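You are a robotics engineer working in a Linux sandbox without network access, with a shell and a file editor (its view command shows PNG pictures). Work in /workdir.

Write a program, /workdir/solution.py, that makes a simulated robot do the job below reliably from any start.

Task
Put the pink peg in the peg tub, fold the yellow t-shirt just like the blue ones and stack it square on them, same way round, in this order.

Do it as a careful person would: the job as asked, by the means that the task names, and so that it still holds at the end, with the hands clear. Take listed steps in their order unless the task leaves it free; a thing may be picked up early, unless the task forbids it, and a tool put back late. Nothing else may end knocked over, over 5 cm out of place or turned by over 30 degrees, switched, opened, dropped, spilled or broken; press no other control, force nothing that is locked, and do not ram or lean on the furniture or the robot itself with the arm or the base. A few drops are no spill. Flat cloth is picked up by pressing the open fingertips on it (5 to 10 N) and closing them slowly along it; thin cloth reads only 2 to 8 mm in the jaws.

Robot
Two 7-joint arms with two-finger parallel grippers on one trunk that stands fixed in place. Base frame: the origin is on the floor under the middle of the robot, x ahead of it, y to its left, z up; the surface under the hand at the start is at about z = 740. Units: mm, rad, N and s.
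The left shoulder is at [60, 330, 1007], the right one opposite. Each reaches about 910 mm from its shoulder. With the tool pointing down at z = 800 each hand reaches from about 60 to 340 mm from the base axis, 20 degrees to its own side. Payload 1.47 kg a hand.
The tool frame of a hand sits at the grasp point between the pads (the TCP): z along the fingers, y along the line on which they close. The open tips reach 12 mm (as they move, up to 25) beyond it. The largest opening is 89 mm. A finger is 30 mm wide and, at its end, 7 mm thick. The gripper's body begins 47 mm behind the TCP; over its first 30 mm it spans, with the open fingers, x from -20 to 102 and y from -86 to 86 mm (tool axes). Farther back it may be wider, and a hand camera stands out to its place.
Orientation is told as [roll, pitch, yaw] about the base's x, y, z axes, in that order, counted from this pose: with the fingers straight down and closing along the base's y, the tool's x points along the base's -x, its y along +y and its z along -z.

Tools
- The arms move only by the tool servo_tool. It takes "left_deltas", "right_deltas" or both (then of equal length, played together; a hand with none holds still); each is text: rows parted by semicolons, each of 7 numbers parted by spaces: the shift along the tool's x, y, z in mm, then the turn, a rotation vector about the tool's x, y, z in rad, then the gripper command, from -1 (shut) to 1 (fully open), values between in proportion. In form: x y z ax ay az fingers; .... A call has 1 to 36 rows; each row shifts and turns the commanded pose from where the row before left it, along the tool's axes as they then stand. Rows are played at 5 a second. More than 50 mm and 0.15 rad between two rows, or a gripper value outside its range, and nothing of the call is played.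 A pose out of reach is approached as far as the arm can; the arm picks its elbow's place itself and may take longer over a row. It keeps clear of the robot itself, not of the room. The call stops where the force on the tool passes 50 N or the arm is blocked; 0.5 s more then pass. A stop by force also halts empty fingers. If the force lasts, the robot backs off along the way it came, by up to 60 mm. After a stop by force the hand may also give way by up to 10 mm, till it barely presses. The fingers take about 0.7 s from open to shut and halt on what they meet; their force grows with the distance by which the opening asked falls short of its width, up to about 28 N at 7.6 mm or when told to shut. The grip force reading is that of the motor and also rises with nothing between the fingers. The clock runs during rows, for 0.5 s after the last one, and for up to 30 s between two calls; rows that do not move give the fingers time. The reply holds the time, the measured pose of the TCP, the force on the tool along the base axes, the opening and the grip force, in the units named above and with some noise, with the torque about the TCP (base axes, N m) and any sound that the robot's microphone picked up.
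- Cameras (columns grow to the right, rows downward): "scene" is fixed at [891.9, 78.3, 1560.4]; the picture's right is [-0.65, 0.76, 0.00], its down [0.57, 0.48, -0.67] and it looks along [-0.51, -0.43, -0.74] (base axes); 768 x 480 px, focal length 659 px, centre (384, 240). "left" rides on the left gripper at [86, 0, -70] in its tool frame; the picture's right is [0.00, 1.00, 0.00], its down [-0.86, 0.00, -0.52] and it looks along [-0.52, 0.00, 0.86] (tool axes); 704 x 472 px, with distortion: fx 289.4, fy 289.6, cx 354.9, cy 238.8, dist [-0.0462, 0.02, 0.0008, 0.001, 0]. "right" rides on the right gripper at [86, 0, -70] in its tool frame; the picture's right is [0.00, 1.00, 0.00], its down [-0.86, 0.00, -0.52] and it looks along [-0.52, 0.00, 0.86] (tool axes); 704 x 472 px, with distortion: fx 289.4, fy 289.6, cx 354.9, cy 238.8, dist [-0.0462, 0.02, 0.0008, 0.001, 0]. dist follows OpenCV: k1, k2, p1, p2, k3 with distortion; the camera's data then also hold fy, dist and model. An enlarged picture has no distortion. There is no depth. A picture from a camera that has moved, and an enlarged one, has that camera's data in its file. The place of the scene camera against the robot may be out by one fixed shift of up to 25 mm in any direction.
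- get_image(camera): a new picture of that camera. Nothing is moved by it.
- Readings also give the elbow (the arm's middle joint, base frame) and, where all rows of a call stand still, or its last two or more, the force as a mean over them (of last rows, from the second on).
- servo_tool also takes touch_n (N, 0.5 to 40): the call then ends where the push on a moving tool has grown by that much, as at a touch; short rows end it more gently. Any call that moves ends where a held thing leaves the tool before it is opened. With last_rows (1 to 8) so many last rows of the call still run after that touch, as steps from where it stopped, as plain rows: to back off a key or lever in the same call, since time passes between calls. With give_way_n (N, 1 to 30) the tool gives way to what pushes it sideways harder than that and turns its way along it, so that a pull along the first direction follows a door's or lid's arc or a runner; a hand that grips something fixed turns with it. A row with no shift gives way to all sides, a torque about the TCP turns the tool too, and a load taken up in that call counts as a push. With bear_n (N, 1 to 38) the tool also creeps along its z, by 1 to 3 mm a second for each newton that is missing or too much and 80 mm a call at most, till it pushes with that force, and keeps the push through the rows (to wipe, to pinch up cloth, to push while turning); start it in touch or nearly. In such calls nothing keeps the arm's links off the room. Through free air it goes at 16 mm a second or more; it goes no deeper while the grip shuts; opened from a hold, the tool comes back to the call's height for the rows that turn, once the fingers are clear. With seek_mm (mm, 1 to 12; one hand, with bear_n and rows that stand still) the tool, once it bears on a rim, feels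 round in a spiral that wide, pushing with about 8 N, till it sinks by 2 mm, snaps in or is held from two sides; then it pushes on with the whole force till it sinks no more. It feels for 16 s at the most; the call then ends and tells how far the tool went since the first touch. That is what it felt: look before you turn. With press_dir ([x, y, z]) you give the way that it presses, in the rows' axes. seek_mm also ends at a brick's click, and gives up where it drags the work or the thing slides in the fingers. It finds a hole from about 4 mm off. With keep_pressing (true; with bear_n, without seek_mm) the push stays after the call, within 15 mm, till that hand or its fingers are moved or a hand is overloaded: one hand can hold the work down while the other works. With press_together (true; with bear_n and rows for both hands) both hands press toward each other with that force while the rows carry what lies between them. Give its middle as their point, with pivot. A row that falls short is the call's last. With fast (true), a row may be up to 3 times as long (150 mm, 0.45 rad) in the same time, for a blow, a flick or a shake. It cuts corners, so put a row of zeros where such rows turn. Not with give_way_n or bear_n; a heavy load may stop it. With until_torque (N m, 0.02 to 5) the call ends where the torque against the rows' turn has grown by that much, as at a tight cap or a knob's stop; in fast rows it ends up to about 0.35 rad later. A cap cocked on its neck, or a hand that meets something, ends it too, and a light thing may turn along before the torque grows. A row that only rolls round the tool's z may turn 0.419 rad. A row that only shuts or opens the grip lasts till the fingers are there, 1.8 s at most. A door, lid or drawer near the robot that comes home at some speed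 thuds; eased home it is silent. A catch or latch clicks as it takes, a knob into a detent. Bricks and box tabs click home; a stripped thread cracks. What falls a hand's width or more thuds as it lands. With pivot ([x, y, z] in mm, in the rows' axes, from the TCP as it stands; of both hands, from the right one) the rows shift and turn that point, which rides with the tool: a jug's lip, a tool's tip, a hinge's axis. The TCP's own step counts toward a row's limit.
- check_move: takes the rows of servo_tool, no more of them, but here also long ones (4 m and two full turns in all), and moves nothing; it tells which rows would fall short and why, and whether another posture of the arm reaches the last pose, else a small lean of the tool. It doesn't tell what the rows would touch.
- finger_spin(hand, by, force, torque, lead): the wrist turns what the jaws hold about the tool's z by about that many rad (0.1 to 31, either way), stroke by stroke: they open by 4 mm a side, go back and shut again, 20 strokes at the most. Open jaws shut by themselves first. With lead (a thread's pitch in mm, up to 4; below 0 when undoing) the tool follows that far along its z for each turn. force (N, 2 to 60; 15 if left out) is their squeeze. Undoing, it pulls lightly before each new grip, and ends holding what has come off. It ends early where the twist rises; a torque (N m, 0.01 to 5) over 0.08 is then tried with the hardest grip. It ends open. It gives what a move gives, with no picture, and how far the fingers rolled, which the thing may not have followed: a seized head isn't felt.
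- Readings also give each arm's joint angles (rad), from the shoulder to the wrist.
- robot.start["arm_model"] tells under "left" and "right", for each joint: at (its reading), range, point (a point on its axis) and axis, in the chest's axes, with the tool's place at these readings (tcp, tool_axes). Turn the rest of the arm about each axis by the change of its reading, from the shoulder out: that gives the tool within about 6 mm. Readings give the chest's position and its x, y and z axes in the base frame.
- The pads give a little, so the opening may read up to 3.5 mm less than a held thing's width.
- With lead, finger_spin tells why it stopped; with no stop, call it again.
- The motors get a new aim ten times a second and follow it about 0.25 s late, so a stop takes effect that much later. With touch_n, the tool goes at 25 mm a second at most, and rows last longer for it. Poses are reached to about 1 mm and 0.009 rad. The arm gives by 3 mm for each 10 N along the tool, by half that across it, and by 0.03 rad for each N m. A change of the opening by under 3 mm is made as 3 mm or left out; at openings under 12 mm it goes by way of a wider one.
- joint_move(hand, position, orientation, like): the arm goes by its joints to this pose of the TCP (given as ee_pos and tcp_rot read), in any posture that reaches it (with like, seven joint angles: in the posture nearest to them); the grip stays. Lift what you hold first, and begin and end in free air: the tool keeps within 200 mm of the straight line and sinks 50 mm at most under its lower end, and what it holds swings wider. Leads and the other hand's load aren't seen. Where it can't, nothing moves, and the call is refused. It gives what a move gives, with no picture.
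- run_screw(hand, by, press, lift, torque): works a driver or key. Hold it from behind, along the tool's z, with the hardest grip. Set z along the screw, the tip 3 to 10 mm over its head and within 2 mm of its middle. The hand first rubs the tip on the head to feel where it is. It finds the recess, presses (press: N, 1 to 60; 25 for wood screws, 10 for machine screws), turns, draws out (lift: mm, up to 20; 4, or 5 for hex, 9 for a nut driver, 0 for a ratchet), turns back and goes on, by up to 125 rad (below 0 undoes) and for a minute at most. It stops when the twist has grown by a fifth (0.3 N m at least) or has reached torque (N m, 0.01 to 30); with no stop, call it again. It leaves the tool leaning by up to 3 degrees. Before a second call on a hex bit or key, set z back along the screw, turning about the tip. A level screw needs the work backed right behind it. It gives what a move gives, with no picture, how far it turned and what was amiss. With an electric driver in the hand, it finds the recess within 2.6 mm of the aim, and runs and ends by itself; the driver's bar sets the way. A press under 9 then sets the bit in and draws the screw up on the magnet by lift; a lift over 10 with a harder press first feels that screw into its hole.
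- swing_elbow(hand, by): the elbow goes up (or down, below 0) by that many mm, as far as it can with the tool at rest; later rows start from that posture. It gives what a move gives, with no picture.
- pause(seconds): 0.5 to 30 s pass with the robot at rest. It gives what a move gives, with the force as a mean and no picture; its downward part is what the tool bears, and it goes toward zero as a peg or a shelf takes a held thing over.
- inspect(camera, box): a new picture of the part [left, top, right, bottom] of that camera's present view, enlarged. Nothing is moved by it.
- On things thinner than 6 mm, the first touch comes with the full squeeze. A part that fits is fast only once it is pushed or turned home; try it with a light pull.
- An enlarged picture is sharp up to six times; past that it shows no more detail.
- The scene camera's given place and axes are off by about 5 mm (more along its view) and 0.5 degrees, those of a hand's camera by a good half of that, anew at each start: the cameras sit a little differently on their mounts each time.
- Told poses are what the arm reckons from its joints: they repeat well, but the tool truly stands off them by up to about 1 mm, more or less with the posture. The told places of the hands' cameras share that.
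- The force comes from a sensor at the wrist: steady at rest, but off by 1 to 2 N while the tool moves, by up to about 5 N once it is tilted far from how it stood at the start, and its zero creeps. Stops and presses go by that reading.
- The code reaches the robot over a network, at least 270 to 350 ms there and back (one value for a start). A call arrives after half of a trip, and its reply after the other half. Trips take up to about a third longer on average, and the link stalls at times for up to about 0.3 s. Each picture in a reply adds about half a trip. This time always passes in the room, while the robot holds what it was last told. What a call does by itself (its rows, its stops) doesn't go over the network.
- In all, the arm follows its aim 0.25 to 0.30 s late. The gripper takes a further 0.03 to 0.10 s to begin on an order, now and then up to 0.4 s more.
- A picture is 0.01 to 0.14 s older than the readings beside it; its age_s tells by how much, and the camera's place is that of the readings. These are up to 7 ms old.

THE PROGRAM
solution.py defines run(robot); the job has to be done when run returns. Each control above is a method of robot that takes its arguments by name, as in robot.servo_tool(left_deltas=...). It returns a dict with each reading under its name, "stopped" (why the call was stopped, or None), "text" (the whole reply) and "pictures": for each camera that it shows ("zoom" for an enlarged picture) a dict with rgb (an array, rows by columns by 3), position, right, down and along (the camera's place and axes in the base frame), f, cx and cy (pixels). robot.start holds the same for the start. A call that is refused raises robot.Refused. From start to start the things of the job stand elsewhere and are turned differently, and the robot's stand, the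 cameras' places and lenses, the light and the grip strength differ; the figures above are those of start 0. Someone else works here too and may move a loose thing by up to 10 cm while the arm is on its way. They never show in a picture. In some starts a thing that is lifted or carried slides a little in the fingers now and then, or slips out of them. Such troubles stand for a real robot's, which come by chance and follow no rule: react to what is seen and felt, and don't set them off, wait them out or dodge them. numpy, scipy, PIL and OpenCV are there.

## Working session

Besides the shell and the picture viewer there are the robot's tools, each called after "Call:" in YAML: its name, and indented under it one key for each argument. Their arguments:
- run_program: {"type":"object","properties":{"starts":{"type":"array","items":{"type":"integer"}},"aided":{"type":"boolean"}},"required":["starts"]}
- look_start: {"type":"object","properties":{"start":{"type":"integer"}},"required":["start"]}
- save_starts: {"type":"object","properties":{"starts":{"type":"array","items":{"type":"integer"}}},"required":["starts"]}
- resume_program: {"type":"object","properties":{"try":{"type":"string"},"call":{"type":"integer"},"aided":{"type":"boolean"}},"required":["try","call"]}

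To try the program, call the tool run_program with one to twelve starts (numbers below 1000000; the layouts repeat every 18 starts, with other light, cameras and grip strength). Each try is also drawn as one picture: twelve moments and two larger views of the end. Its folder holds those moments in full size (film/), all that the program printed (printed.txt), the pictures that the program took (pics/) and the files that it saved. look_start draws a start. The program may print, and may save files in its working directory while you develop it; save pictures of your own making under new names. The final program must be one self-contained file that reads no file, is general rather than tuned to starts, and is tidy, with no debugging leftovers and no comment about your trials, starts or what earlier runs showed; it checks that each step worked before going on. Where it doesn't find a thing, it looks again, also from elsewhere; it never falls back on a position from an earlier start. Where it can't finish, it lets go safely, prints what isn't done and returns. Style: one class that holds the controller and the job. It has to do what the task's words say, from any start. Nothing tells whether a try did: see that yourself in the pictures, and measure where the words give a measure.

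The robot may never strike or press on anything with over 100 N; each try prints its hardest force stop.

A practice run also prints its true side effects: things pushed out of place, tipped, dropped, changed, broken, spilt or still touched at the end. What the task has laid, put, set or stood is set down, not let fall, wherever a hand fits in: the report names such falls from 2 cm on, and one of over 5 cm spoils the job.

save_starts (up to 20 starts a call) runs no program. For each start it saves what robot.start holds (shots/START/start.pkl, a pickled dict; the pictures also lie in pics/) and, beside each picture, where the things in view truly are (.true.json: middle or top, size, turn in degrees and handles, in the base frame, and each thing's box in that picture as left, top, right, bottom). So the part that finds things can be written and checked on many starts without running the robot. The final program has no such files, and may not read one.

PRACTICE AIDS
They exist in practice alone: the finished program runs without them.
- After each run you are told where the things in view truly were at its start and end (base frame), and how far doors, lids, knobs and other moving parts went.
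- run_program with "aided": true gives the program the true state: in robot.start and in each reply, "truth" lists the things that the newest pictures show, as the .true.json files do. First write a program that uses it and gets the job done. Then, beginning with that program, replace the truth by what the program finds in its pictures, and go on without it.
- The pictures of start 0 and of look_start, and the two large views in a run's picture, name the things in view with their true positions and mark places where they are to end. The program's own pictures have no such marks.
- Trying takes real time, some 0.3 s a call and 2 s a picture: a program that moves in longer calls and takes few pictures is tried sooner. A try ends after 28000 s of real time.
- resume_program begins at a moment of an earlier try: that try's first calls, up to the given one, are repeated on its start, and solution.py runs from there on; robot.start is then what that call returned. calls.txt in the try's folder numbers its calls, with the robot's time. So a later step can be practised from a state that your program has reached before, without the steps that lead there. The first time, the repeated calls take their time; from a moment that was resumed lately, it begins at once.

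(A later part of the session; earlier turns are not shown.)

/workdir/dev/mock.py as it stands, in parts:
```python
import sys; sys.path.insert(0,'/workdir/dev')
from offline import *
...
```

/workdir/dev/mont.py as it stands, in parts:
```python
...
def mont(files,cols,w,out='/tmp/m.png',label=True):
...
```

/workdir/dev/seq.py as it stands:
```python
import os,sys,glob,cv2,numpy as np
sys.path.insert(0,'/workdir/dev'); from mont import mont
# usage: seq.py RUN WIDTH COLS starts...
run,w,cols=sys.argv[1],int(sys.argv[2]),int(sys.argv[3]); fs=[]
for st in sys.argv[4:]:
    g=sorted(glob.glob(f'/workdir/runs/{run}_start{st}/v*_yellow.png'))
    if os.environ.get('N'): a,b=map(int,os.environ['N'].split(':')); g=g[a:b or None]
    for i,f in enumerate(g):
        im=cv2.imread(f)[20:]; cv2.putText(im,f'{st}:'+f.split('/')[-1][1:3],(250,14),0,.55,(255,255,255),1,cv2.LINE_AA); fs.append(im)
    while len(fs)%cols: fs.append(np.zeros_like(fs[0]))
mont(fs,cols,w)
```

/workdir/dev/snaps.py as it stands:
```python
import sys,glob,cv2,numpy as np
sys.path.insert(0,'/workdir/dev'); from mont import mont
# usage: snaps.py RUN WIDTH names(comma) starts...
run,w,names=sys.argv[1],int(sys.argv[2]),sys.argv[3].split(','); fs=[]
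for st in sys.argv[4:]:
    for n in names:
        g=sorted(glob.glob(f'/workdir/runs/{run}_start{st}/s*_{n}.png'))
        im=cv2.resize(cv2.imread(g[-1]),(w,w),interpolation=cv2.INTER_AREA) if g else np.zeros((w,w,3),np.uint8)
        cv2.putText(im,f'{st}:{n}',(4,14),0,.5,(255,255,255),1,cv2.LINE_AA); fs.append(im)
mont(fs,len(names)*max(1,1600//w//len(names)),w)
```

Call:
run_program:
  starts: [72,73,75,76,77,78,80,82,83,87,88,85]
  aided: true

```text
start 72: the program ran to its end; ended at 473 s after 194 calls; force stops 0; side effects: none; picture: runs/025_start72/film.png
truly, at the start (base frame, mm): pink peg middle [682.0, -441.0, 748.0], turned 118.0 degrees; tee peg tub top [665.0, -595.0, 744.0], turned -90.0 degrees; yellow t-shirt middle [528.0, -134.0, 774.0], its own corners (two of the hem, then the upper outer ends) [[465.0, -108.0, 742.0], [516.0, -130.0, 741.0], [518.0, -232.0, 741.0], [505.0, -36.0, 745.0]], the middle of its top edge [610.0, -175.0, 742.0], 21% lying open; folded blue t-shirt middle [484.0, -549.0, 771.0], turned -88.0 degrees; folded blue t-shirt middle [482.0, -545.0, 750.0], turned -91.0 degrees; peg tub middle [665.0, -595.0, 757.0], turned -90.0 degrees
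truly, at the end (base frame, mm): pink peg middle [665.0, -599.0, 752.0], turned 90.0 degrees; tee peg tub top [665.0, -595.0, 744.0], turned -90.0 degrees; yellow t-shirt middle [432.0, -508.0, 773.0], its own corners (two of the hem, then the upper outer ends) [[534.0, -422.0, 788.0], [524.0, -629.0, 795.0], [330.0, -609.0, 651.0], [397.0, -383.0, 755.0]], the middle of its top edge [365.0, -391.0, 742.0], 43% lying open

start 73: the program ran to its end; ended at 415 s after 161 calls; force stops 0; side effects: none; picture: runs/025_start73/film.png
truly, at the start (base frame, mm): pink peg middle [572.0, -147.0, 748.0], turned -72.0 degrees; tee peg tub top [665.0, -395.0, 744.0], turned -90.0 degrees; yellow t-shirt middle [597.0, 47.0, 774.0], its own corners (two of the hem, then the upper outer ends) [[531.0, 65.0, 742.0], [584.0, 50.0, 741.0], [600.0, -51.0, 741.0], [561.0, 142.0, 745.0]], the middle of its top edge [684.0, 18.0, 742.0], 21% lying open; folded blue t-shirt middle [483.0, -333.0, 771.0], turned -89.0 degrees; folded blue t-shirt middle [481.0, -330.0, 750.0], turned -91.0 degrees
truly, at the end (base frame, mm): pink peg middle [665.0, -398.0, 752.0], turned 90.0 degrees; tee peg tub top [665.0, -395.0, 744.0], turned -90.0 degrees; yellow t-shirt middle [430.0, -276.0, 775.0], its own corners (two of the hem, then the upper outer ends) [[517.0, -270.0, 816.0], [566.0, -403.0, 810.0], [315.0, -237.0, 745.0], [369.0, -233.0, 779.0]], the middle of its top edge [351.0, -150.0, 742.0], 41% lying open

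start 75: the program ran to its end; ended at 383 s after 148 calls; force stops 1, the hardest at 58 N; side effects: none; picture: runs/025_start75/film.png
truly, at the start (base frame, mm): pink peg middle [618.0, -19.0, 748.0], turned 106.0 degrees; tee peg tub top [665.0, -295.0, 744.0], turned -90.0 degrees; yellow t-shirt middle [563.0, 171.0, 774.0], its own corners (two of the hem, then the upper outer ends) [[501.0, 200.0, 742.0], [551.0, 176.0, 741.0], [549.0, 74.0, 741.0], [544.0, 270.0, 745.0]], the middle of its top edge [644.0, 127.0, 742.0], 21% lying open; folded blue t-shirt middle [482.0, -207.0, 771.0], turned -89.0 degrees; folded blue t-shirt middle [480.0, -204.0, 750.0], turned -92.0 degrees
truly, at the end (base frame, mm): pink peg middle [667.0, -293.0, 752.0], turned 89.0 degrees; tee peg tub top [665.0, -295.0, 744.0], turned -90.0 degrees; yellow t-shirt middle [453.0, -220.0, 792.0], its own corners (two of the hem, then the upper outer ends) [[552.0, -155.0, 802.0], [582.0, -247.0, 800.0], [478.0, -242.0, 805.0], [311.0, -214.0, 734.0]], the middle of its top edge [517.0, -269.0, 807.0], 36% lying open

start 76: the program ran to its end; ended at 417 s after 172 calls; force stops 0; side effects: none; picture: runs/025_start76/film.png
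truly, at the start (base frame, mm): pink peg middle [590.0, -218.0, 748.0], turned 98.0 degrees; tee peg tub top [665.0, -495.0, 744.0], turned -90.0 degrees; yellow t-shirt middle [573.0, -65.0, 774.0], its own corners (two of the hem, then the upper outer ends) [[509.0, -39.0, 742.0], [561.0, -61.0, 741.0], [564.0, -163.0, 741.0], [549.0, 33.0, 745.0]], the middle of its top edge [656.0, -105.0, 742.0], 20% lying open; folded blue t-shirt middle [483.0, -433.0, 771.0], turned -89.0 degrees; folded blue t-shirt middle [481.0, -430.0, 750.0], turned -91.0 degrees; peg tub middle [665.0, -495.0, 757.0], turned -90.0 degrees
truly, at the end (base frame, mm): pink peg middle [662.0, -493.0, 752.0], turned -90.0 degrees; tee peg tub top [665.0, -495.0, 744.0], turned -90.0 degrees; yellow t-shirt middle [491.0, -435.0, 796.0], its own corners (two of the hem, then the upper outer ends) [[569.0, -383.0, 792.0], [612.0, -488.0, 786.0], [456.0, -437.0, 787.0], [480.0, -327.0, 775.0]], the middle of its top edge [543.0, -424.0, 818.0], 27% lying open

start 77: the program ran to its end; ended at 481 s after 193 calls; force stops 0; side effects: none; picture: runs/025_start77/film.png
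truly, at the start (base frame, mm): pink peg middle [632.0, 1.0, 748.0], turned -107.0 degrees; tee peg tub top [715.0, -245.0, 744.0], turned -90.0 degrees; yellow t-shirt middle [520.0, 200.0, 774.0], its own corners (two of the hem, then the upper outer ends) [[452.0, 210.0, 742.0], [507.0, 201.0, 741.0], [534.0, 103.0, 741.0], [474.0, 290.0, 745.0]], the middle of its top edge [610.0, 181.0, 742.0], 21% lying open; folded blue t-shirt middle [533.0, -183.0, 771.0], turned -89.0 degrees; folded blue t-shirt middle [531.0, -180.0, 750.0], turned -91.0 degrees
truly, at the end (base frame, mm): pink peg middle [713.0, -246.0, 752.0], turned -91.0 degrees; tee peg tub top [715.0, -245.0, 744.0], turned -90.0 degrees; yellow t-shirt middle [502.0, -130.0, 782.0], its own corners (two of the hem, then the upper outer ends) [[636.0, -136.0, 793.0], [598.0, -260.0, 815.0], [416.0, -80.0, 760.0], [493.0, -47.0, 757.0]], the middle of its top edge [416.0, -17.0, 742.0], 40% lying open
retrying: the cloth is not in the hand

start 78: the program ran to its end; ended at 363 s after 149 calls; force stops 0; side effects: none; picture: runs/025_start78/film.png
truly, at the start (base frame, mm): pink peg middle [740.0, 101.0, 748.0], turned 116.0 degrees; tee peg tub top [715.0, -145.0, 744.0], turned -90.0 degrees; yellow t-shirt middle [580.0, 398.0, 774.0], its own corners (two of the hem, then the upper outer ends) [[513.0, 415.0, 742.0], [567.0, 400.0, 741.0], [583.0, 300.0, 741.0], [544.0, 492.0, 745.0]], the middle of its top edge [667.0, 368.0, 742.0], 21% lying open; folded blue t-shirt middle [533.0, -83.0, 771.0], turned -89.0 degrees; folded blue t-shirt middle [531.0, -80.0, 750.0], turned -91.0 degrees
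truly, at the end (base frame, mm): pink peg middle [714.0, -149.0, 752.0], turned 120.0 degrees; tee peg tub top [710.0, -146.0, 744.0], turned -90.0 degrees; yellow t-shirt middle [535.0, -92.0, 795.0], its own corners (two of the hem, then the upper outer ends) [[647.0, -21.0, 793.0], [653.0, -136.0, 789.0], [513.0, -68.0, 802.0], [487.0, -57.0, 799.0]], the middle of its top edge [615.0, -87.0, 792.0], 30% lying open

start 80: the program ran to its end; ended at 333 s after 136 calls; force stops 0; side effects: none; picture: runs/025_start80/film.png
truly, at the start (base frame, mm): pink peg middle [695.0, -85.0, 748.0], turned -76.0 degrees; tee peg tub top [765.0, -345.0, 744.0], turned -90.0 degrees; yellow t-shirt middle [658.0, 74.0, 774.0], its own corners (two of the hem, then the upper outer ends) [[591.0, 88.0, 742.0], [645.0, 76.0, 741.0], [666.0, -24.0, 741.0], [617.0, 166.0, 745.0]], the middle of its top edge [746.0, 49.0, 742.0], 21% lying open; folded blue t-shirt middle [583.0, -283.0, 771.0], turned -89.0 degrees; folded blue t-shirt middle [581.0, -280.0, 750.0], turned -91.0 degrees
truly, at the end (base frame, mm): pink peg middle [767.0, -344.0, 752.0], turned 91.0 degrees; tee peg tub top [765.0, -345.0, 744.0], turned -90.0 degrees; yellow t-shirt middle [675.0, 54.0, 749.0], its own corners (two of the hem, then the upper outer ends) [[893.0, 72.0, 756.0], [851.0, 20.0, 756.0], [578.0, 25.0, 758.0], [635.0, 108.0, 762.0]], the middle of its top edge [484.0, 69.0, 742.0], 53% lying open; folded blue t-shirt middle [583.0, -283.0, 771.0], turned -89.0 degrees; folded blue t-shirt middle [581.0, -280.0, 750.0], turned -91.0 degrees; peg tub middle [765.0, -345.0, 757.0], turned -90.0 degrees

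start 82: the program ran to its end; ended at 423 s after 172 calls; force stops 0; side effects: none; picture: runs/025_start82/film.png
truly, at the start (base frame, mm): pink peg middle [759.0, -321.0, 748.0], turned -96.0 degrees; tee peg tub top [665.0, -495.0, 744.0], turned -90.0 degrees; yellow t-shirt middle [502.0, 63.0, 774.0], its own corners (two of the hem, then the upper outer ends) [[434.0, 52.0, 742.0], [489.0, 60.0, 741.0], [545.0, -25.0, 741.0], [430.0, 134.0, 745.0]], the middle of its top edge [593.0, 73.0, 742.0], 21% lying open; folded blue t-shirt middle [561.0, -300.0, 771.0], turned -78.0 degrees; folded blue t-shirt middle [560.0, -291.0, 750.0], turned -81.0 degrees; peg tub middle [665.0, -495.0, 757.0], turned -90.0 degrees
truly, at the end (base frame, mm): pink peg middle [665.0, -498.0, 752.0], turned 91.0 degrees; tee peg tub top [665.0, -495.0, 744.0], turned -90.0 degrees; yellow t-shirt middle [566.0, -288.0, 799.0], its own corners (two of the hem, then the upper outer ends) [[667.0, -226.0, 799.0], [646.0, -352.0, 791.0], [539.0, -275.0, 798.0], [557.0, -285.0, 799.0]], the middle of its top edge [665.0, -296.0, 789.0], 26% lying open
retrying: the cloth is not in the hand

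start 83: the program ran to its end; ended at 381 s after 156 calls; force stops 0; side effects: none; picture: runs/025_start83/film.png
truly, at the start (base frame, mm): pink peg middle [748.0, 137.0, 748.0], turned 157.0 degrees; tee peg tub top [665.0, -195.0, 744.0], turned -90.0 degrees; yellow t-shirt middle [462.0, 324.0, 774.0], its own corners (two of the hem, then the upper outer ends) [[394.0, 317.0, 742.0], [449.0, 322.0, 741.0], [499.0, 233.0, 741.0], [395.0, 399.0, 745.0]], the middle of its top edge [554.0, 327.0, 742.0], 21% lying open; folded blue t-shirt middle [483.0, -133.0, 771.0], turned -89.0 degrees; folded blue t-shirt middle [481.0, -130.0, 750.0], turned -91.0 degrees; peg tub middle [665.0, -195.0, 757.0], turned -90.0 degrees
truly, at the end (base frame, mm): pink peg middle [666.0, -196.0, 752.0], turned 114.0 degrees; tee peg tub top [664.0, -193.0, 744.0], turned -90.0 degrees; yellow t-shirt middle [470.0, -158.0, 798.0], its own corners (two of the hem, then the upper outer ends) [[530.0, -67.0, 796.0], [529.0, -181.0, 808.0], [521.0, -169.0, 787.0], [444.0, -133.0, 799.0]], the middle of its top edge [493.0, -227.0, 809.0], 28% lying open
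retrying: the cloth is not in the hand

start 87: the program ran to its end; ended at 524 s after 215 calls; force stops 0; side effects: none; picture: runs/025_start87/film.png
truly, at the start (base frame, mm): pink peg middle [755.0, 141.0, 748.0], turned 73.0 degrees; tee peg tub top [715.0, -45.0, 744.0], turned -90.0 degrees; yellow t-shirt middle [642.0, 419.0, 774.0], its own corners (two of the hem, then the upper outer ends) [[574.0, 409.0, 742.0], [629.0, 416.0, 741.0], [683.0, 330.0, 741.0], [572.0, 492.0, 745.0]], the middle of its top edge [734.0, 426.0, 742.0], 21% lying open; folded blue t-shirt middle [531.0, 23.0, 771.0], turned -87.0 degrees; folded blue t-shirt middle [530.0, 27.0, 750.0], turned -90.0 degrees; peg tub middle [715.0, -45.0, 757.0], turned -90.0 degrees
truly, at the end (base frame, mm): pink peg middle [721.0, -43.0, 752.0], turned 103.0 degrees; tee peg tub top [719.0, -43.0, 744.0], turned -90.0 degrees; yellow t-shirt middle [504.0, 10.0, 788.0], its own corners (two of the hem, then the upper outer ends) [[628.0, 155.0, 746.0], [650.0, -35.0, 798.0], [542.0, -20.0, 786.0], [406.0, 97.0, 744.0]], the middle of its top edge [503.0, -88.0, 794.0], 38% lying open
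retrying: a move fell short (stopped in row 9 (left hand): the held thing left the tool; the commanded pose is now the measured one)
retrying: the cloth is not in the hand

start 88: the program ran to its end; ended at 414 s after 167 calls; force stops 0; side effects: none; picture: runs/025_start88/film.png
truly, at the start (base frame, mm): pink peg middle [672.0, 144.0, 748.0], turned -125.0 degrees; tee peg tub top [665.0, -95.0, 744.0], turned -90.0 degrees; yellow t-shirt middle [566.0, 385.0, 774.0], its own corners (two of the hem, then the upper outer ends) [[497.0, 389.0, 742.0], [553.0, 385.0, 741.0], [588.0, 289.0, 741.0], [512.0, 470.0, 745.0]], the middle of its top edge [657.0, 374.0, 742.0], 21% lying open; folded blue t-shirt middle [482.0, -34.0, 771.0], turned -87.0 degrees; folded blue t-shirt middle [481.0, -30.0, 750.0], turned -90.0 degrees; peg tub middle [665.0, -95.0, 757.0], turned -90.0 degrees
truly, at the end (base frame, mm): pink peg middle [671.0, -100.0, 752.0], turned 101.0 degrees; tee peg tub top [665.0, -94.0, 744.0], turned -90.0 degrees; yellow t-shirt middle [485.0, -42.0, 796.0], its own corners (two of the hem, then the upper outer ends) [[585.0, 26.0, 799.0], [599.0, -74.0, 793.0], [501.0, -65.0, 786.0], [446.0, -16.0, 792.0]], the middle of its top edge [520.0, -78.0, 819.0], 29% lying open

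start 85: the program ran to its end; ended at 407 s after 164 calls; force stops 0; side effects: none; picture: runs/025_start85/film.png
truly, at the start (base frame, mm): pink peg middle [535.0, -108.0, 748.0], turned 88.0 degrees; tee peg tub top [701.0, -292.0, 744.0], turned 9.0 degrees; yellow t-shirt middle [477.0, 130.0, 774.0], its own corners (two of the hem, then the upper outer ends) [[413.0, 102.0, 742.0], [465.0, 123.0, 741.0], [540.0, 55.0, 741.0], [389.0, 181.0, 745.0]], the middle of its top edge [563.0, 161.0, 742.0], 21% lying open; folded blue t-shirt middle [486.0, -350.0, 771.0], turned -88.0 degrees; folded blue t-shirt middle [485.0, -346.0, 750.0], turned -90.0 degrees
truly, at the end (base frame, mm): pink peg middle [695.0, -294.0, 752.0], turned 8.0 degrees; tee peg tub top [701.0, -292.0, 744.0], turned 9.0 degrees; yellow t-shirt middle [453.0, -383.0, 793.0], its own corners (two of the hem, then the upper outer ends) [[540.0, -280.0, 796.0], [567.0, -414.0, 801.0], [446.0, -371.0, 787.0], [351.0, -326.0, 746.0]], the middle of its top edge [485.0, -466.0, 810.0], 36% lying open
retrying: the cloth is not in the hand
retrying: the cloth is not in the hand
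```

```bash
cd /workdir; for s in 72 73 75 76 77 78 80 82 83 87 88 85; do echo == $s $(grep VARIANT runs/025_start$s/log.txt); grep -E "FLAT|  HEM|PACKAGE|HELD|HANG|RESULT|TROUBLE|CRASH" runs/025_start$s/log.txt | sed 's/{.name.*//' | cut -c1-110 | tr '\n' '|' | sed 's/array//g; s/np.float64//g; s/  */ /g'; echo; done; python3 dev/snaps.py 025 230 over,lift,down,end 72 73 75 76 77 78 80 82 83 87 88 85; python3 - <<'E'
import cv2; im=cv2.imread('/tmp/m.png'); h=im.shape[0]//2; import numpy as np; cv2.imwrite('/tmp/m.png',np.hstack([im[:h],im[h:2*h]])); print(im.shape)
E
```

```text
== 72 VARIANT waist A gap 5 lean 0 nip 18
FLAT 119 (([799.87117564, 2.85266471]), (3.0481803791063946))| HEM 358.48759280521233 72.2690524361677 [445. 51.]| PACKAGE [613. 19.] 2.96 200.31900600578882 213.8033152241471| HELD [151. 168.] 80.90165761207355 166.16585042358926 [3.9, 5.3] [751, 749]| HANG [-45. 140.] |RESULT u -120 177 (92) v -38 202 (224) fill 0.79 print True |
== 73 VARIANT waist B gap 18 lean 0 nip 18
FLAT 83 (([792.5797499 , 26.42195407]), (-3.1491121209119273))| HEM 354.70255559529636 73.24955439514227 [439. 7.]| PACKAGE [599. 25.] -3.03 204.47899020109446 207.62386272039186| HELD [174. 183.] 77.81193136019593 182.51435550110577 [6.4, 3.2] [754, 751]| HANG [-61. 150.] |RESULT u -108 199 (92) v -53 214 (222) fill 0.65 print True |
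== 75 VARIANT waist - gap 5 lean 0.2 nip 18
FLAT 88 (([790.38024053, 124.35770107]), (3.041495951870455))| HEM 374.22037025627765 69.55900067719986 [418. 154.]| PACKAGE [596. 155.] 3.09 202.75197020478237 206.34212633436186| HELD [182. 186.] 77.17106316718093 188.3856578910486 [42.8, 18.4] [744, 748]| HANG [-74. 63.] |RESULT u -107 107 (90) v -51 239 (221) fill 0.80 print True |
== 76 VARIANT waist A gap 18 lean 0.2 nip 18
FLAT 84 (([797. , -8.54586466]), (-3.1982987117036252))| HEM 375.13381696628585 66.01306286047947 [422. -0.]| PACKAGE [611. -4.] -3.11 223.88251877372647 212.20643604317289| HELD [197. 176.] 80.10321802158644 181.44122438426115 [6.4, 8.1] [751, 747]| HANG [-161. 22.] |RESULT u -117 101 (91) v 28 244 (224) fill 0.82 print True |
== 77 VARIANT waist B gap 5 lean 0 nip 18
FLAT 90 (([842.65585554, 49.93440678]), (2.851833912634716))| TROUBLE the cloth is not in the hand| HEM 366.83999669811055 75.41852278449599 [489. 147.]| PACKAGE [646. 108.] 2.96 194.38658704230852 215.4103159146324| HELD [168. 179.] 81.7051579573162 184.27620007864726 [4.1, 6.4] [747, 747]| HANG [ -7. 149.] |RESULT u -112 185 (91) v -49 233 (225) fill 0.65 print True |
== 78 VARIANT waist - gap 18 lean 0 nip 18
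FLAT 76 (([843.44755974, 146.03822017]), (2.853114817338178))| HEM 369.10460850989966 74.47967444852932 [491. 252.]| PACKAGE [653. 201.] 2.8 214.2109611933587 208.24230280225893| HELD [188. 184.] 78.12115140112947 184.6603954371585 [7.7, 5.9] [748, 749]| HANG [-54. 76.] |RESULT u -116 102 (90) v 24 238 (222) fill 0.91 print True |
== 80 VARIANT waist A gap 5 lean 0.2 nip 18
FLAT 88 (([900.70554311, 32.24230881]), (3.0248507353636915))|CRASH Traceback (most recent call last):|
== 82 VARIANT waist B gap 18 lean 0.2 nip 18
FLAT 85 (([791.41348012, 82.62602193]), (-3.144449472680637))| TROUBLE the cloth is not in the hand| HEM 352.74679327040815 73.06618920691545 [439. 88.]| PACKAGE [616. 82.] -3.23 222.79433659899814 199.38365428000475| HELD [193. 202.] 73.69182714000237 193.11337940806982 [7.6, 4.1] [752, 746]| HANG [-96. 26.] |RESULT u -107 101 (92) v 29 247 (224) fill 0.82 print True |
== 83 VARIANT waist - gap 5 lean 0 nip 26
FLAT 86 (([791.68371577, 128.9013171 ]), (2.9135831284384723))| TROUBLE the cloth is not in the hand| HEM 369.4676167292346 74.42036426578909 [430. 204.]| PACKAGE [611. 170.] 2.94 205.61698750658388 218.118809846155| HELD [177. 173.] 83.0594049230775 177.88537284356957 [4.8, 8.0] [748, 749]| HANG [-70. 70.] |RESULT u -123 102 (91) v -15 214 (222) fill 0.80 print True |
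== 87 VARIANT waist A gap 18 lean 0 nip 26
 TROUBLE a move fell short (stopped in row 9 (left hand): the held thing left the tool; the commanded pose is|FLAT 129 (([846.35283339, 244.73260995]), (2.915839970704882))| TROUBLE the cloth is not in the hand| HEM 365.3438634871204 68.14050538000657 [494. 338.]| PACKAGE [651. 273.] 2.64 208.15356403861392 206.14347363494318| HELD [186. 172.] 77.07173681747159 180.20344099178817 [7.7, 4.9] [749, 755]| HANG [-60. 98.] |RESULT u -123 121 (92) v -39 236 (221) fill 0.78 print True |
== 88 VARIANT waist B gap 5 lean 0.2 nip 26
FLAT 87 (([790.73162377, 188.43352673]), (2.8270116968833885))| HEM 372.46967228296205 70.29380002375018 [436. 301.]| PACKAGE [607. 239.] 2.8 209.46033001044478 211.34214704150247| HELD [176. 171.] 79.67107352075124 174.21453791193233 [6.7, 8.0] [747, 748]| HANG [-62. 63.] |RESULT u -115 103 (90) v 20 243 (221) fill 0.83 print True |
== 85 VARIANT waist - gap 18 lean 0.2 nip 26
FLAT 88 (([784.95966421, 21.66652913]), (3.1293376945342812))| TROUBLE the cloth is not in the hand| TROUBLE the cloth is not in the hand| HEM 365.03182224343414 72.02018613068407 [421. 26.]| PACKAGE [607. 31.] 3.1 214.422114922739 216.3842608162201| HELD [177. 188.] 82.19213040811005 180.34355144456472 [6.0, 7.5] [749, 749]| HANG [-120. 77.] |RESULT u -132 95 (90) v -46 225 (220) fill 0.81 print True |
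(2760, 920, 3)
```

View /tmp/m.png

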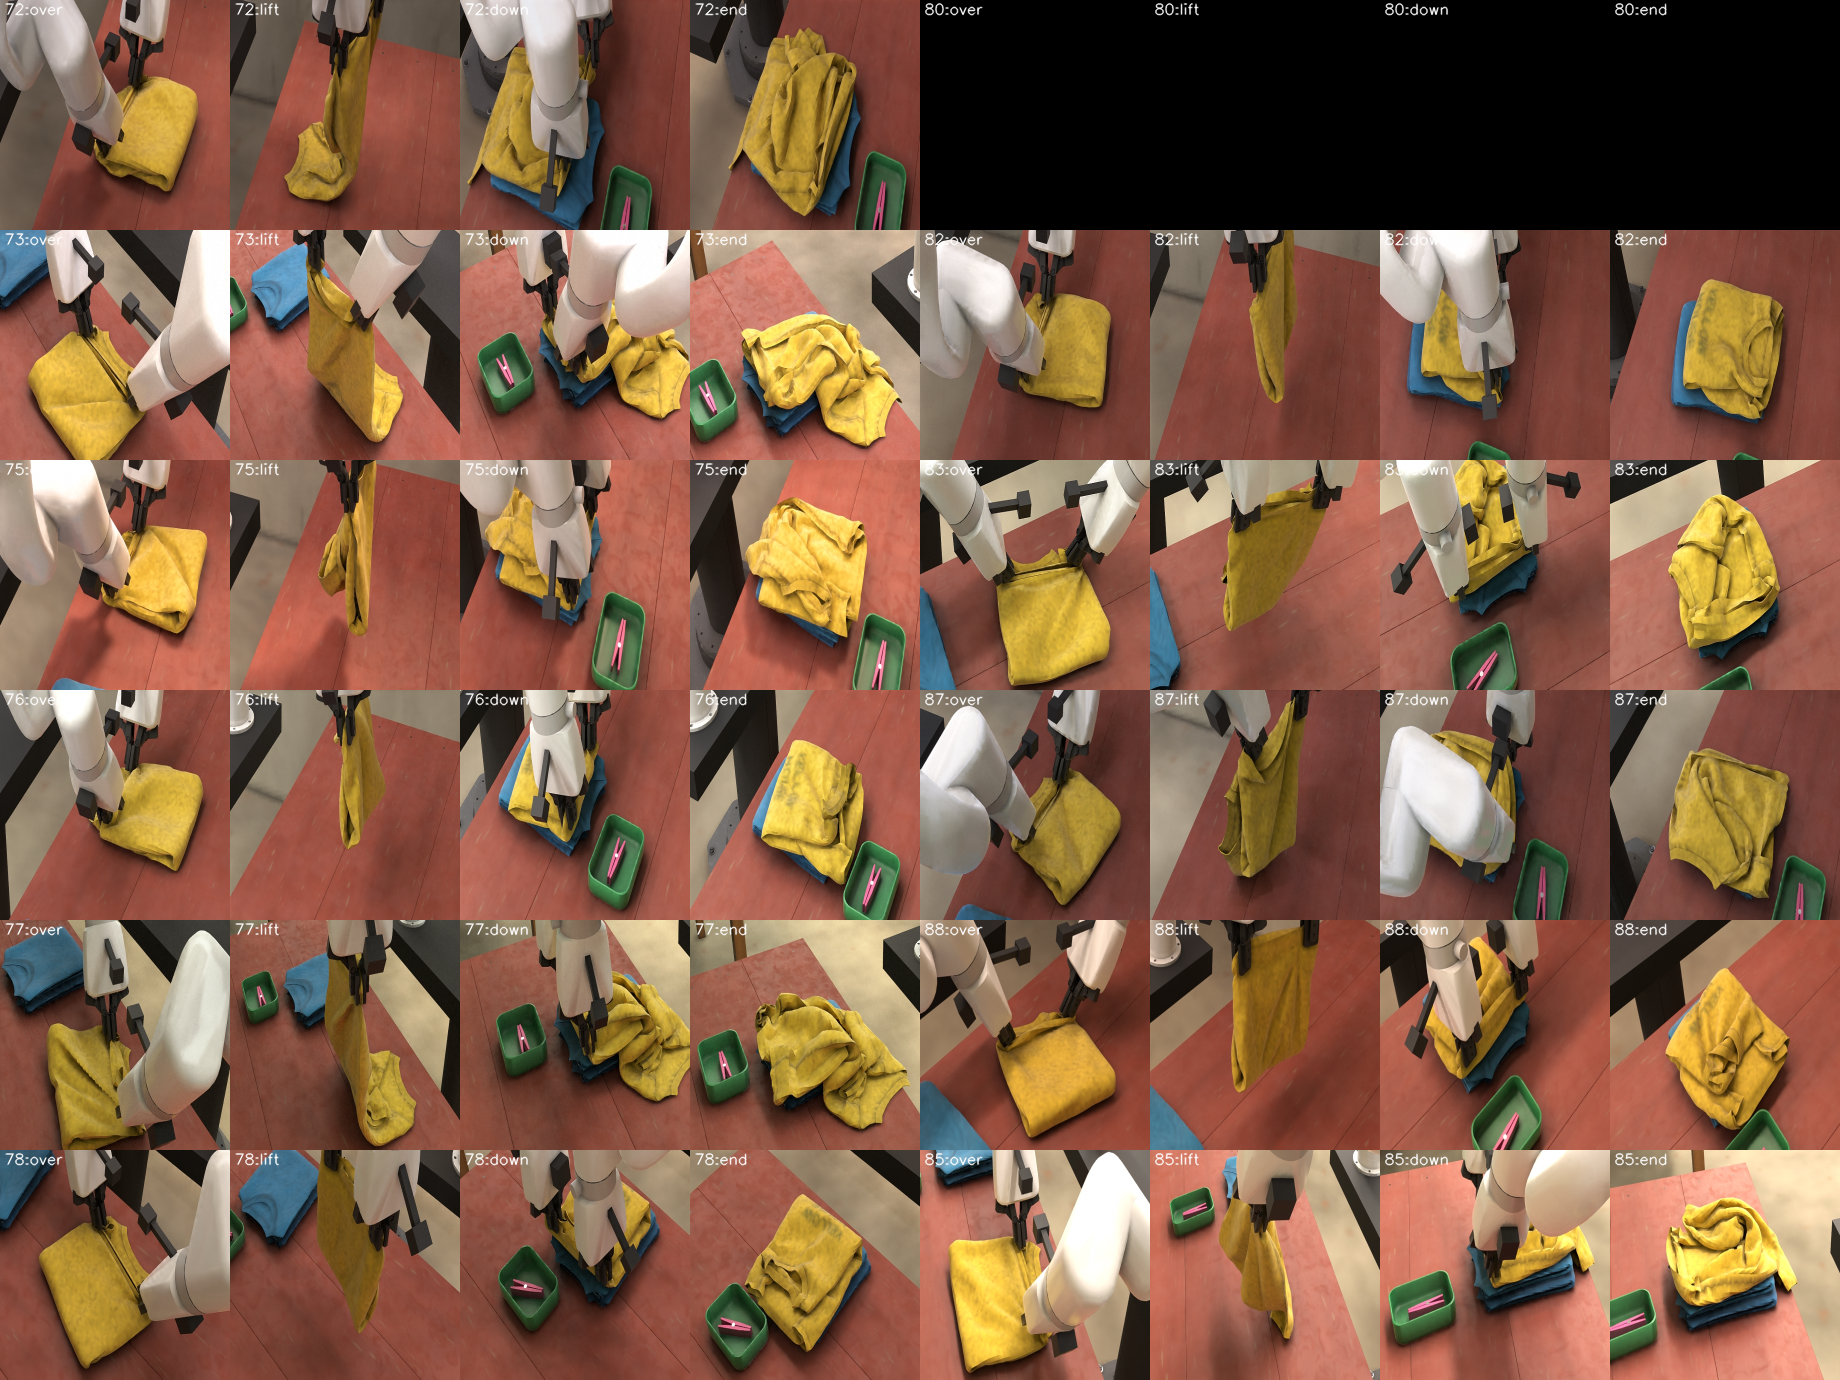

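```bash
cd /workdir; cat > dev/fin.py <<'E'
import cv2,glob,sys,numpy as np
sys.path.insert(0,'/workdir/dev'); from mont import mont
# fin.py RUN COLS WIDTH idx(comma) starts
run,cols,w,idx=sys.argv[1],int(sys.argv[2]),int(sys.argv[3]),list(map(int,sys.argv[4].split(',')))
fs=[]; H=int(__import__('os').environ.get('H',160))
for st in sys.argv[5:]:
    g=sorted(glob.glob(f'/workdir/runs/{run}_start{st}/v*_yellow.png'))
    for i in idx:
        im=cv2.imread(g[i]); hsv=cv2.cvtColor(im,cv2.COLOR_BGR2HSV); m=(hsv[...,0]>15)&(hsv[...,0]<37)&(hsv[...,1]>115)
        ys,xs=np.nonzero(m); cy,cx=int(np.median(ys)),int(np.median(xs))
        p=cv2.copyMakeBorder(im,200,200,200,200,cv2.BORDER_CONSTANT)
        c=cv2.resize(p[cy+200-H//2:cy+200+H//2,cx+125:cx+275],None,fx=2,fy=2,interpolation=cv2.INTER_CUBIC)
        cv2.putText(c,st,(4,16),0,.6,(255,255,255),1,cv2.LINE_AA); fs.append(c)
mont(fs,cols,w)
E
python3 dev/fin.py 025 6 300 -2,-1 72 73 75 76 77 78 82 83 87 88 85; cp /tmp/m.png /tmp/m1.png; H=250 python3 dev/fin.py 025 6 240 -3 72 76 87 73 77 82 88 75 78 83 85; grep -A25 CRASH runs/025_start80/log.txt | tail -8
```

```text
  File "solution.py", line 591, in carry_over
    at = self.pinch({hand: poses[hand]}, width)[hand]
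         ~~~~~~~~~~^^^^^^^^^^^^^^^^^^^^^^^^^^^^
  File "solution.py", line 978, in pinch
    d = 18*s.along(q[3]+PI/2); cv2.line(s.last, s.px(q[:2]-d), s.px(q[:2]+d), (0, 255, 0) if h == LEFT else (255, 255, 255), 2)
                   ~^^^
TypeError: 'NoneType' object is not subscriptable
```

View /tmp/m1.png

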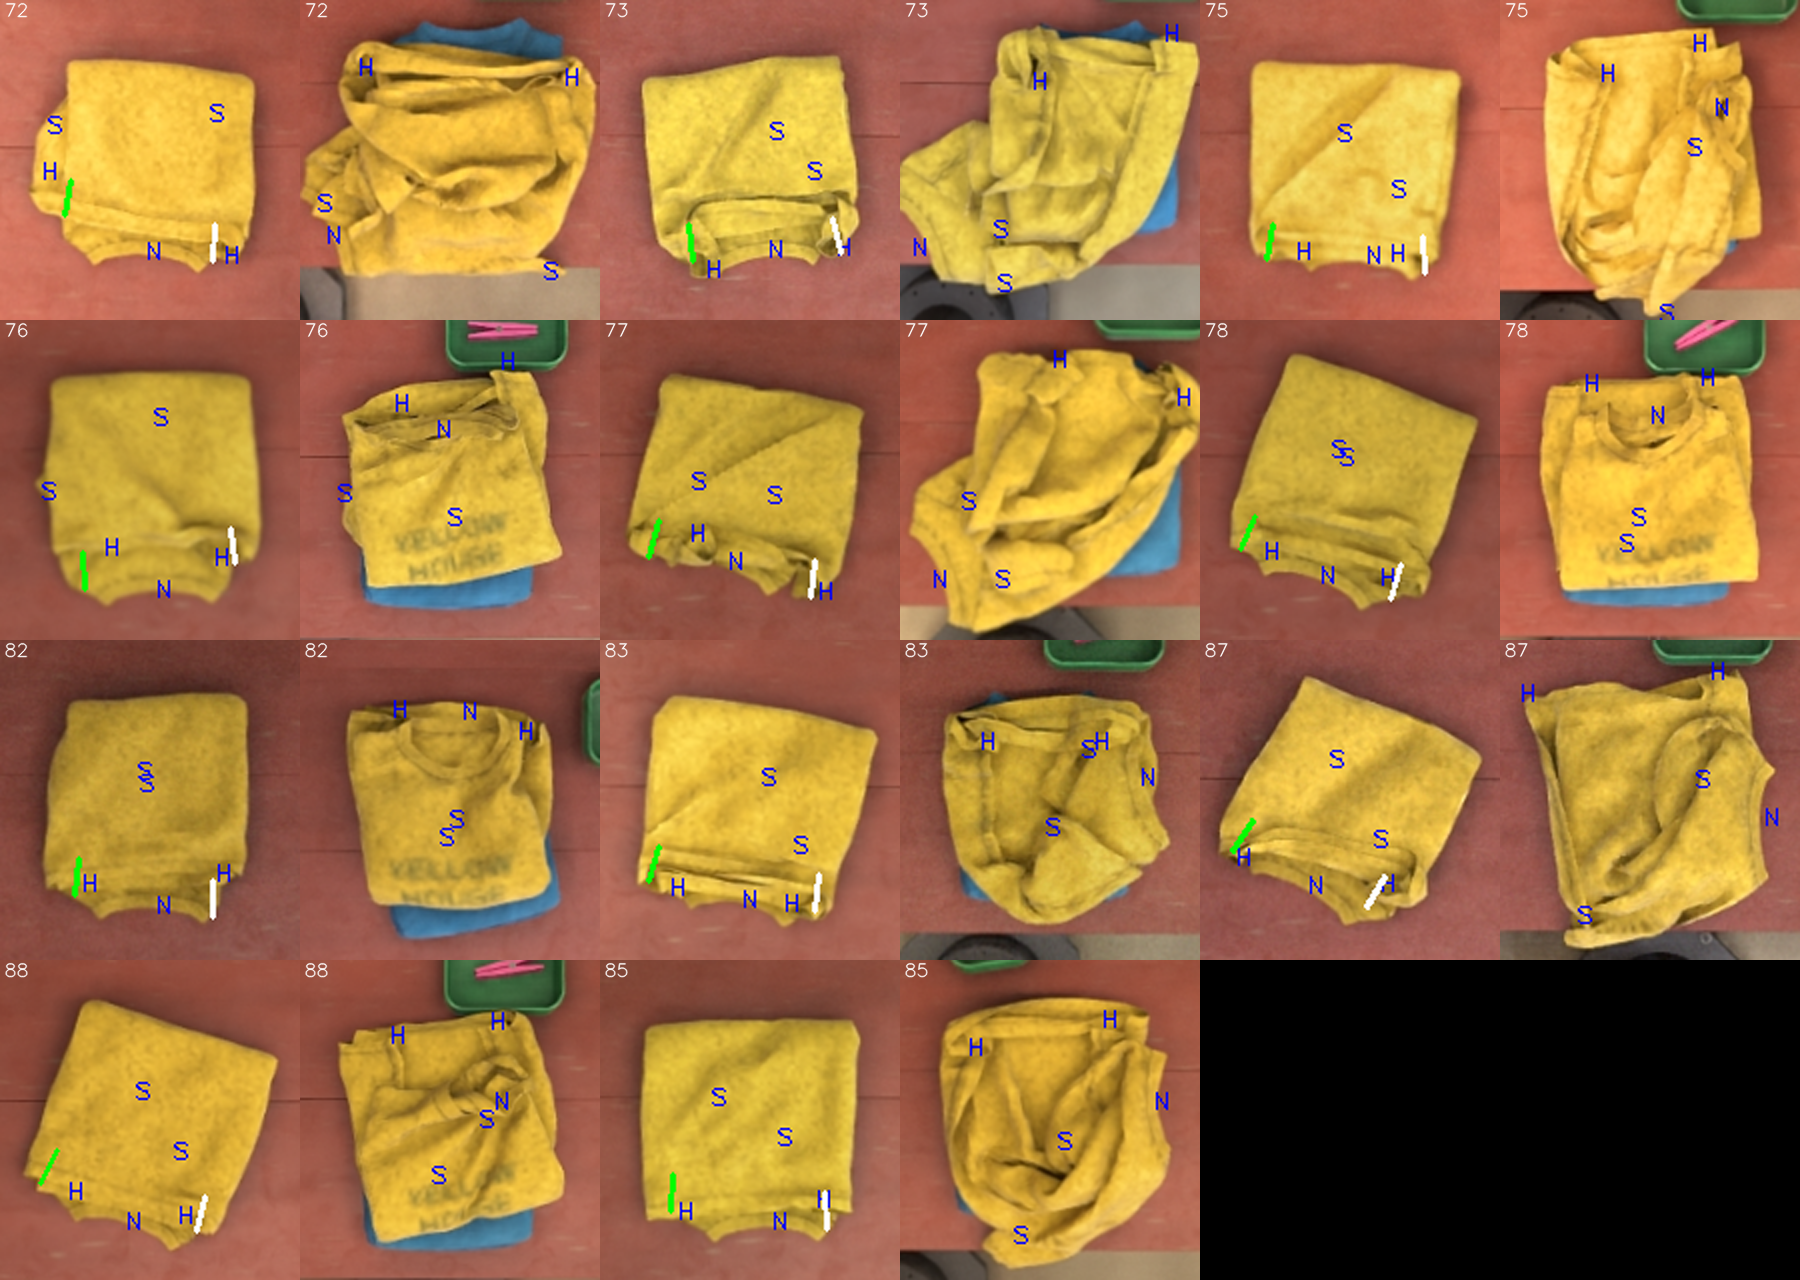

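View /tmp/m.png

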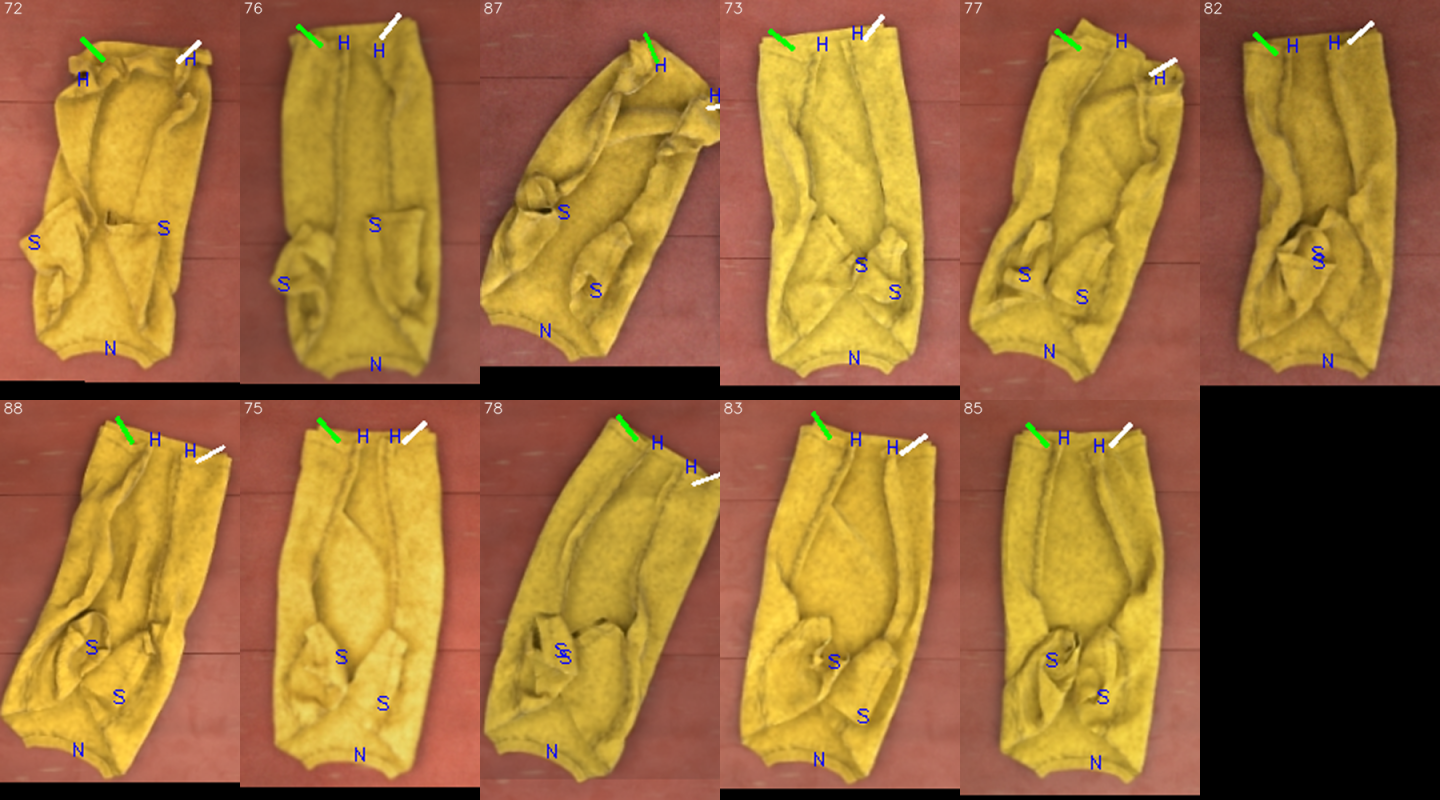

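```bash
cd /workdir; for s in 75 78 83 85 73 77 82 88; do echo == $s; grep SIDE runs/025_start$s/log.txt | sed 's/  */ /g; s/\. / /g'; done; awk '/PACKAGE/{f=1} f{print} /HELD/{exit}' runs/025_start75/log.txt | cut -c1-330; for s in 76 82 88; do awk '/PACKAGE/{f=1} f{print} /HELD/{exit}' runs/025_start$s/log.txt | tail -3| cut -c1-200; done; tail -22 runs/025_start80/log.txt | head -8 | cut -c1-200
```

```text
== 75
 SIDE 1 [85 88.] [104 108 110 112 116 114 110 106 102 96.]
 SIDE -1 [-83 -85.] [-103 -103 -106 -110 -111 -108 -104 -101 -96 -88.]
== 78
 SIDE 1 [86 89.] [ 99 101 100 101 101 100 98 97 92 90.]
 SIDE -1 [-83 -84.] [-112 -113 -113 -110 -106 -101 -98 -92 -91 -84.]
== 83
 SIDE 1 [86 89.] [101 107 112 115 116 113 108 104 97 95.]
 SIDE -1 [-81 -84.] [-105 -106 -108 -109 -104 -100 -98 -95 -90 -81.]
== 85
 SIDE 1 [85 88.] [ 93 97 104 104 99 99 98 94 89 85.]
 SIDE -1 [-86 -86.] [-107 -112 -113 -112 -107 -103 -98 -95 -96 -95.]
== 73
 SIDE 1 [86 89.] [106 108 110 114 117 121 119 118 110 100.]
 SIDE 1 [86 89.] [104 104 102 94 85 85 97 108 106 102.]
 SIDE -1 [-82 -80.] [-103 -106 -106 -107 -109 -103 -98 -92 -85 -77.]
 SIDE -1 [-82 -80.] [-105 -106 -100 -95 -87 -79 -80 -82 -83 -79.]
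== 77
 SIDE 1 [87 90.] [ 89 99 107 106 105 106 101 99 97 93.]
 SIDE 1 [87 90.] [ 87 95 97 95 97 98 100 98 96 91.]
 SIDE -1 [-84 -88.] [-112 -107 -109 -111 -111 -111 -110 -106 -100 -93.]
 SIDE -1 [-84 -88.] [-113 -107 -100 -87 -82 -78 -85 -94 -98 -91.]
== 82
 SIDE 1 [86 89.] [ 98 102 104 108 108 104 102 98 95 89.]
 SIDE 1 [86 89.] [94 96 98 96 92 92 94 96 95 91.]
 SIDE -1 [-87 -88.] [-106 -111 -115 -114 -111 -110 -109 -108 -107 -104.]
 SIDE -1 [-87 -88.] [-112 -111 -103 -88 -83 -86 -93 -102 -109 -104.]
== 88
 SIDE 1 [85 88.] [107 108 111 112 114 111 105 101 95 89.]
 SIDE 1 [85 88.] [107 106 103 92 88 80 93 98 97 94.]
 SIDE -1 [-82 -85.] [-102 -100 -101 -104 -103 -103 -100 -100 -100 -96.]
 SIDE -1 [-82 -85.] [-102 -101 -93 -92 -89 -88 -90 -95 -97 -96.]
  PACKAGE [596. 155.] 3.09 202.75197020478237 206.34212633436186
  PINCH {'left': [418.05, 240.6, 749.0, 4.56, 0.2, -0.01], 'right': [405.86, 86.67, 749.0, 1.62, 0.2, -0.01]}
#134 joint 1369/347 [510 462 990] f[ 0.  -0.3  0.3] w88.3 j[-0.2 -0.  -0.  -0.3] [ 511 -461  990] f[ 0.3  0.2 -0.8] w88.8 j[-0.2 -0.  -0.  -0.3] 
#135 servo 1376/352 [417 242 779] f[ 0.  -0.2 -0.1] w48.4 j[-0.4 -0.1  0.7  1.6] [404  84 778] f[ 0.5  0.1 -1.1] w48.0 j[0.2 0.5 0.7 3. ] 
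#136 servo 1392/355 [419 241 746] f[-0.3  0.   0.9] w48.4 j[-0.5  0.   0.7  2. ] [406  87 747] f[0.2 0.3 0.4] w48.4 j[0.3 0.6 0.7 3.1] ['stopped in row 7 (right hand): touch']
#137 servo 1413/356 [417 240 744] f[-0.7 -0.7  3.6] w42.8 j[-0.5  0.1  0.7  2. ] [408  89 748] f[1.  0.3 3.3] w18.4 j[0.3 0.6 0.7 3.1] ['stops so far: 1, the hardest at 58 N', 'stopped in row 3 (left hand): the force on the tool passed its limit at 58 N (the readings are from after the stop); the commanded pose is now the measur
  HELD [182. 186.] 77.17106316718093 188.3856578910486 [42.8, 18.4] [744, 748]
#159 servo 1582/389 [413  60 751] f[0.5 0.1 0.9] w48.4 j[ 0.6  0.2  0.1 -2.5] [438 -89 748] f[0.2 0.5 1. ] w47.6 j[-0.2  0.3  0.8  2.7] ['stopped in row 7 (left hand): touch']
#160 servo 1614/391 [414  58 751] f[-0.6  0.8  6.6] w6.4 j[ 0.6  0.2  0.1 -2.5] [441 -88 747] f[1.1 0.5 8.2] w8.1 j[-0.2  0.3  0.8  2.7] 
  HELD [197. 176.] 80.10321802158644 181.44122438426115 [6.4, 8.1] [751, 747]
#159 servo 1677/395 [430 164 751] f[-0.4 -0.1  1.2] w48.4 j[ 0.4  0.1 -0.  -2.6] [408  28 747] f[ 0.2 -0.3  0. ] w48.4 j[0.2 0.5 0.7 3.1] ['stopped in row 7 (left hand): touch']
#160 servo 1717/398 [432 162 752] f[-0.3  0.5  8.6] w7.6 j[ 0.4  0.1 -0.  -2.6] [412  29 746] f[ 0.3 -0.6  7.9] w4.1 j[0.2 0.5 0.7 3.1] 
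  HELD [193. 202.] 73.69182714000237 193.11337940806982 [7.6, 4.1] [752, 746]
#155 servo 1489/384 [468 373 747] f[-0.1  0.   1.8] w48.3 j[-0.3  0.1  0.2  0.7] [419 222 747] f[-0.3  0.3  2.2] w48.3 j[1.  0.9 0.1 3.1] ['stopped in row 8 (left hand): touch']
#156 servo 1536/386 [470 373 747] f[ 0.4 -0.5  6.8] w6.7 j[-0.3  0.1  0.2  0.7] [422 222 748] f[1.1 1.  6.8] w8.0 j[1.  0.9 0.1 3.1] 
  HELD [176. 171.] 79.67107352075124 174.21453791193233 [6.7, 8.0] [747, 748]
CRASH Traceback (most recent call last):
  File "solution.py", line 1012, in run
    heading = s.fold(*flat, size); s.log('FOLDED', s.n)
  File "solution.py", line 845, in fold
    return self.fold_half(mask, self.aligned(frame, depths, self.sides(mask, frame, depths).mean(0)))
           ~~~~~~~~~~~~~~^^^^^^^^^^^^^^^^^^^^^^^^^^^^^^^^^^^^^^^^^^^^^^^^^^^^^^^^^^^^^^^^^^^^^^^^^^^^
  File "solution.py", line 821, in fold_half
    at = self.pinch_hem(mask, frame)
```

```bash
cd /workdir; N=3:12 python3 dev/seq.py 025 205 9 72 80 87 85 77
```

```text
(no output)
```

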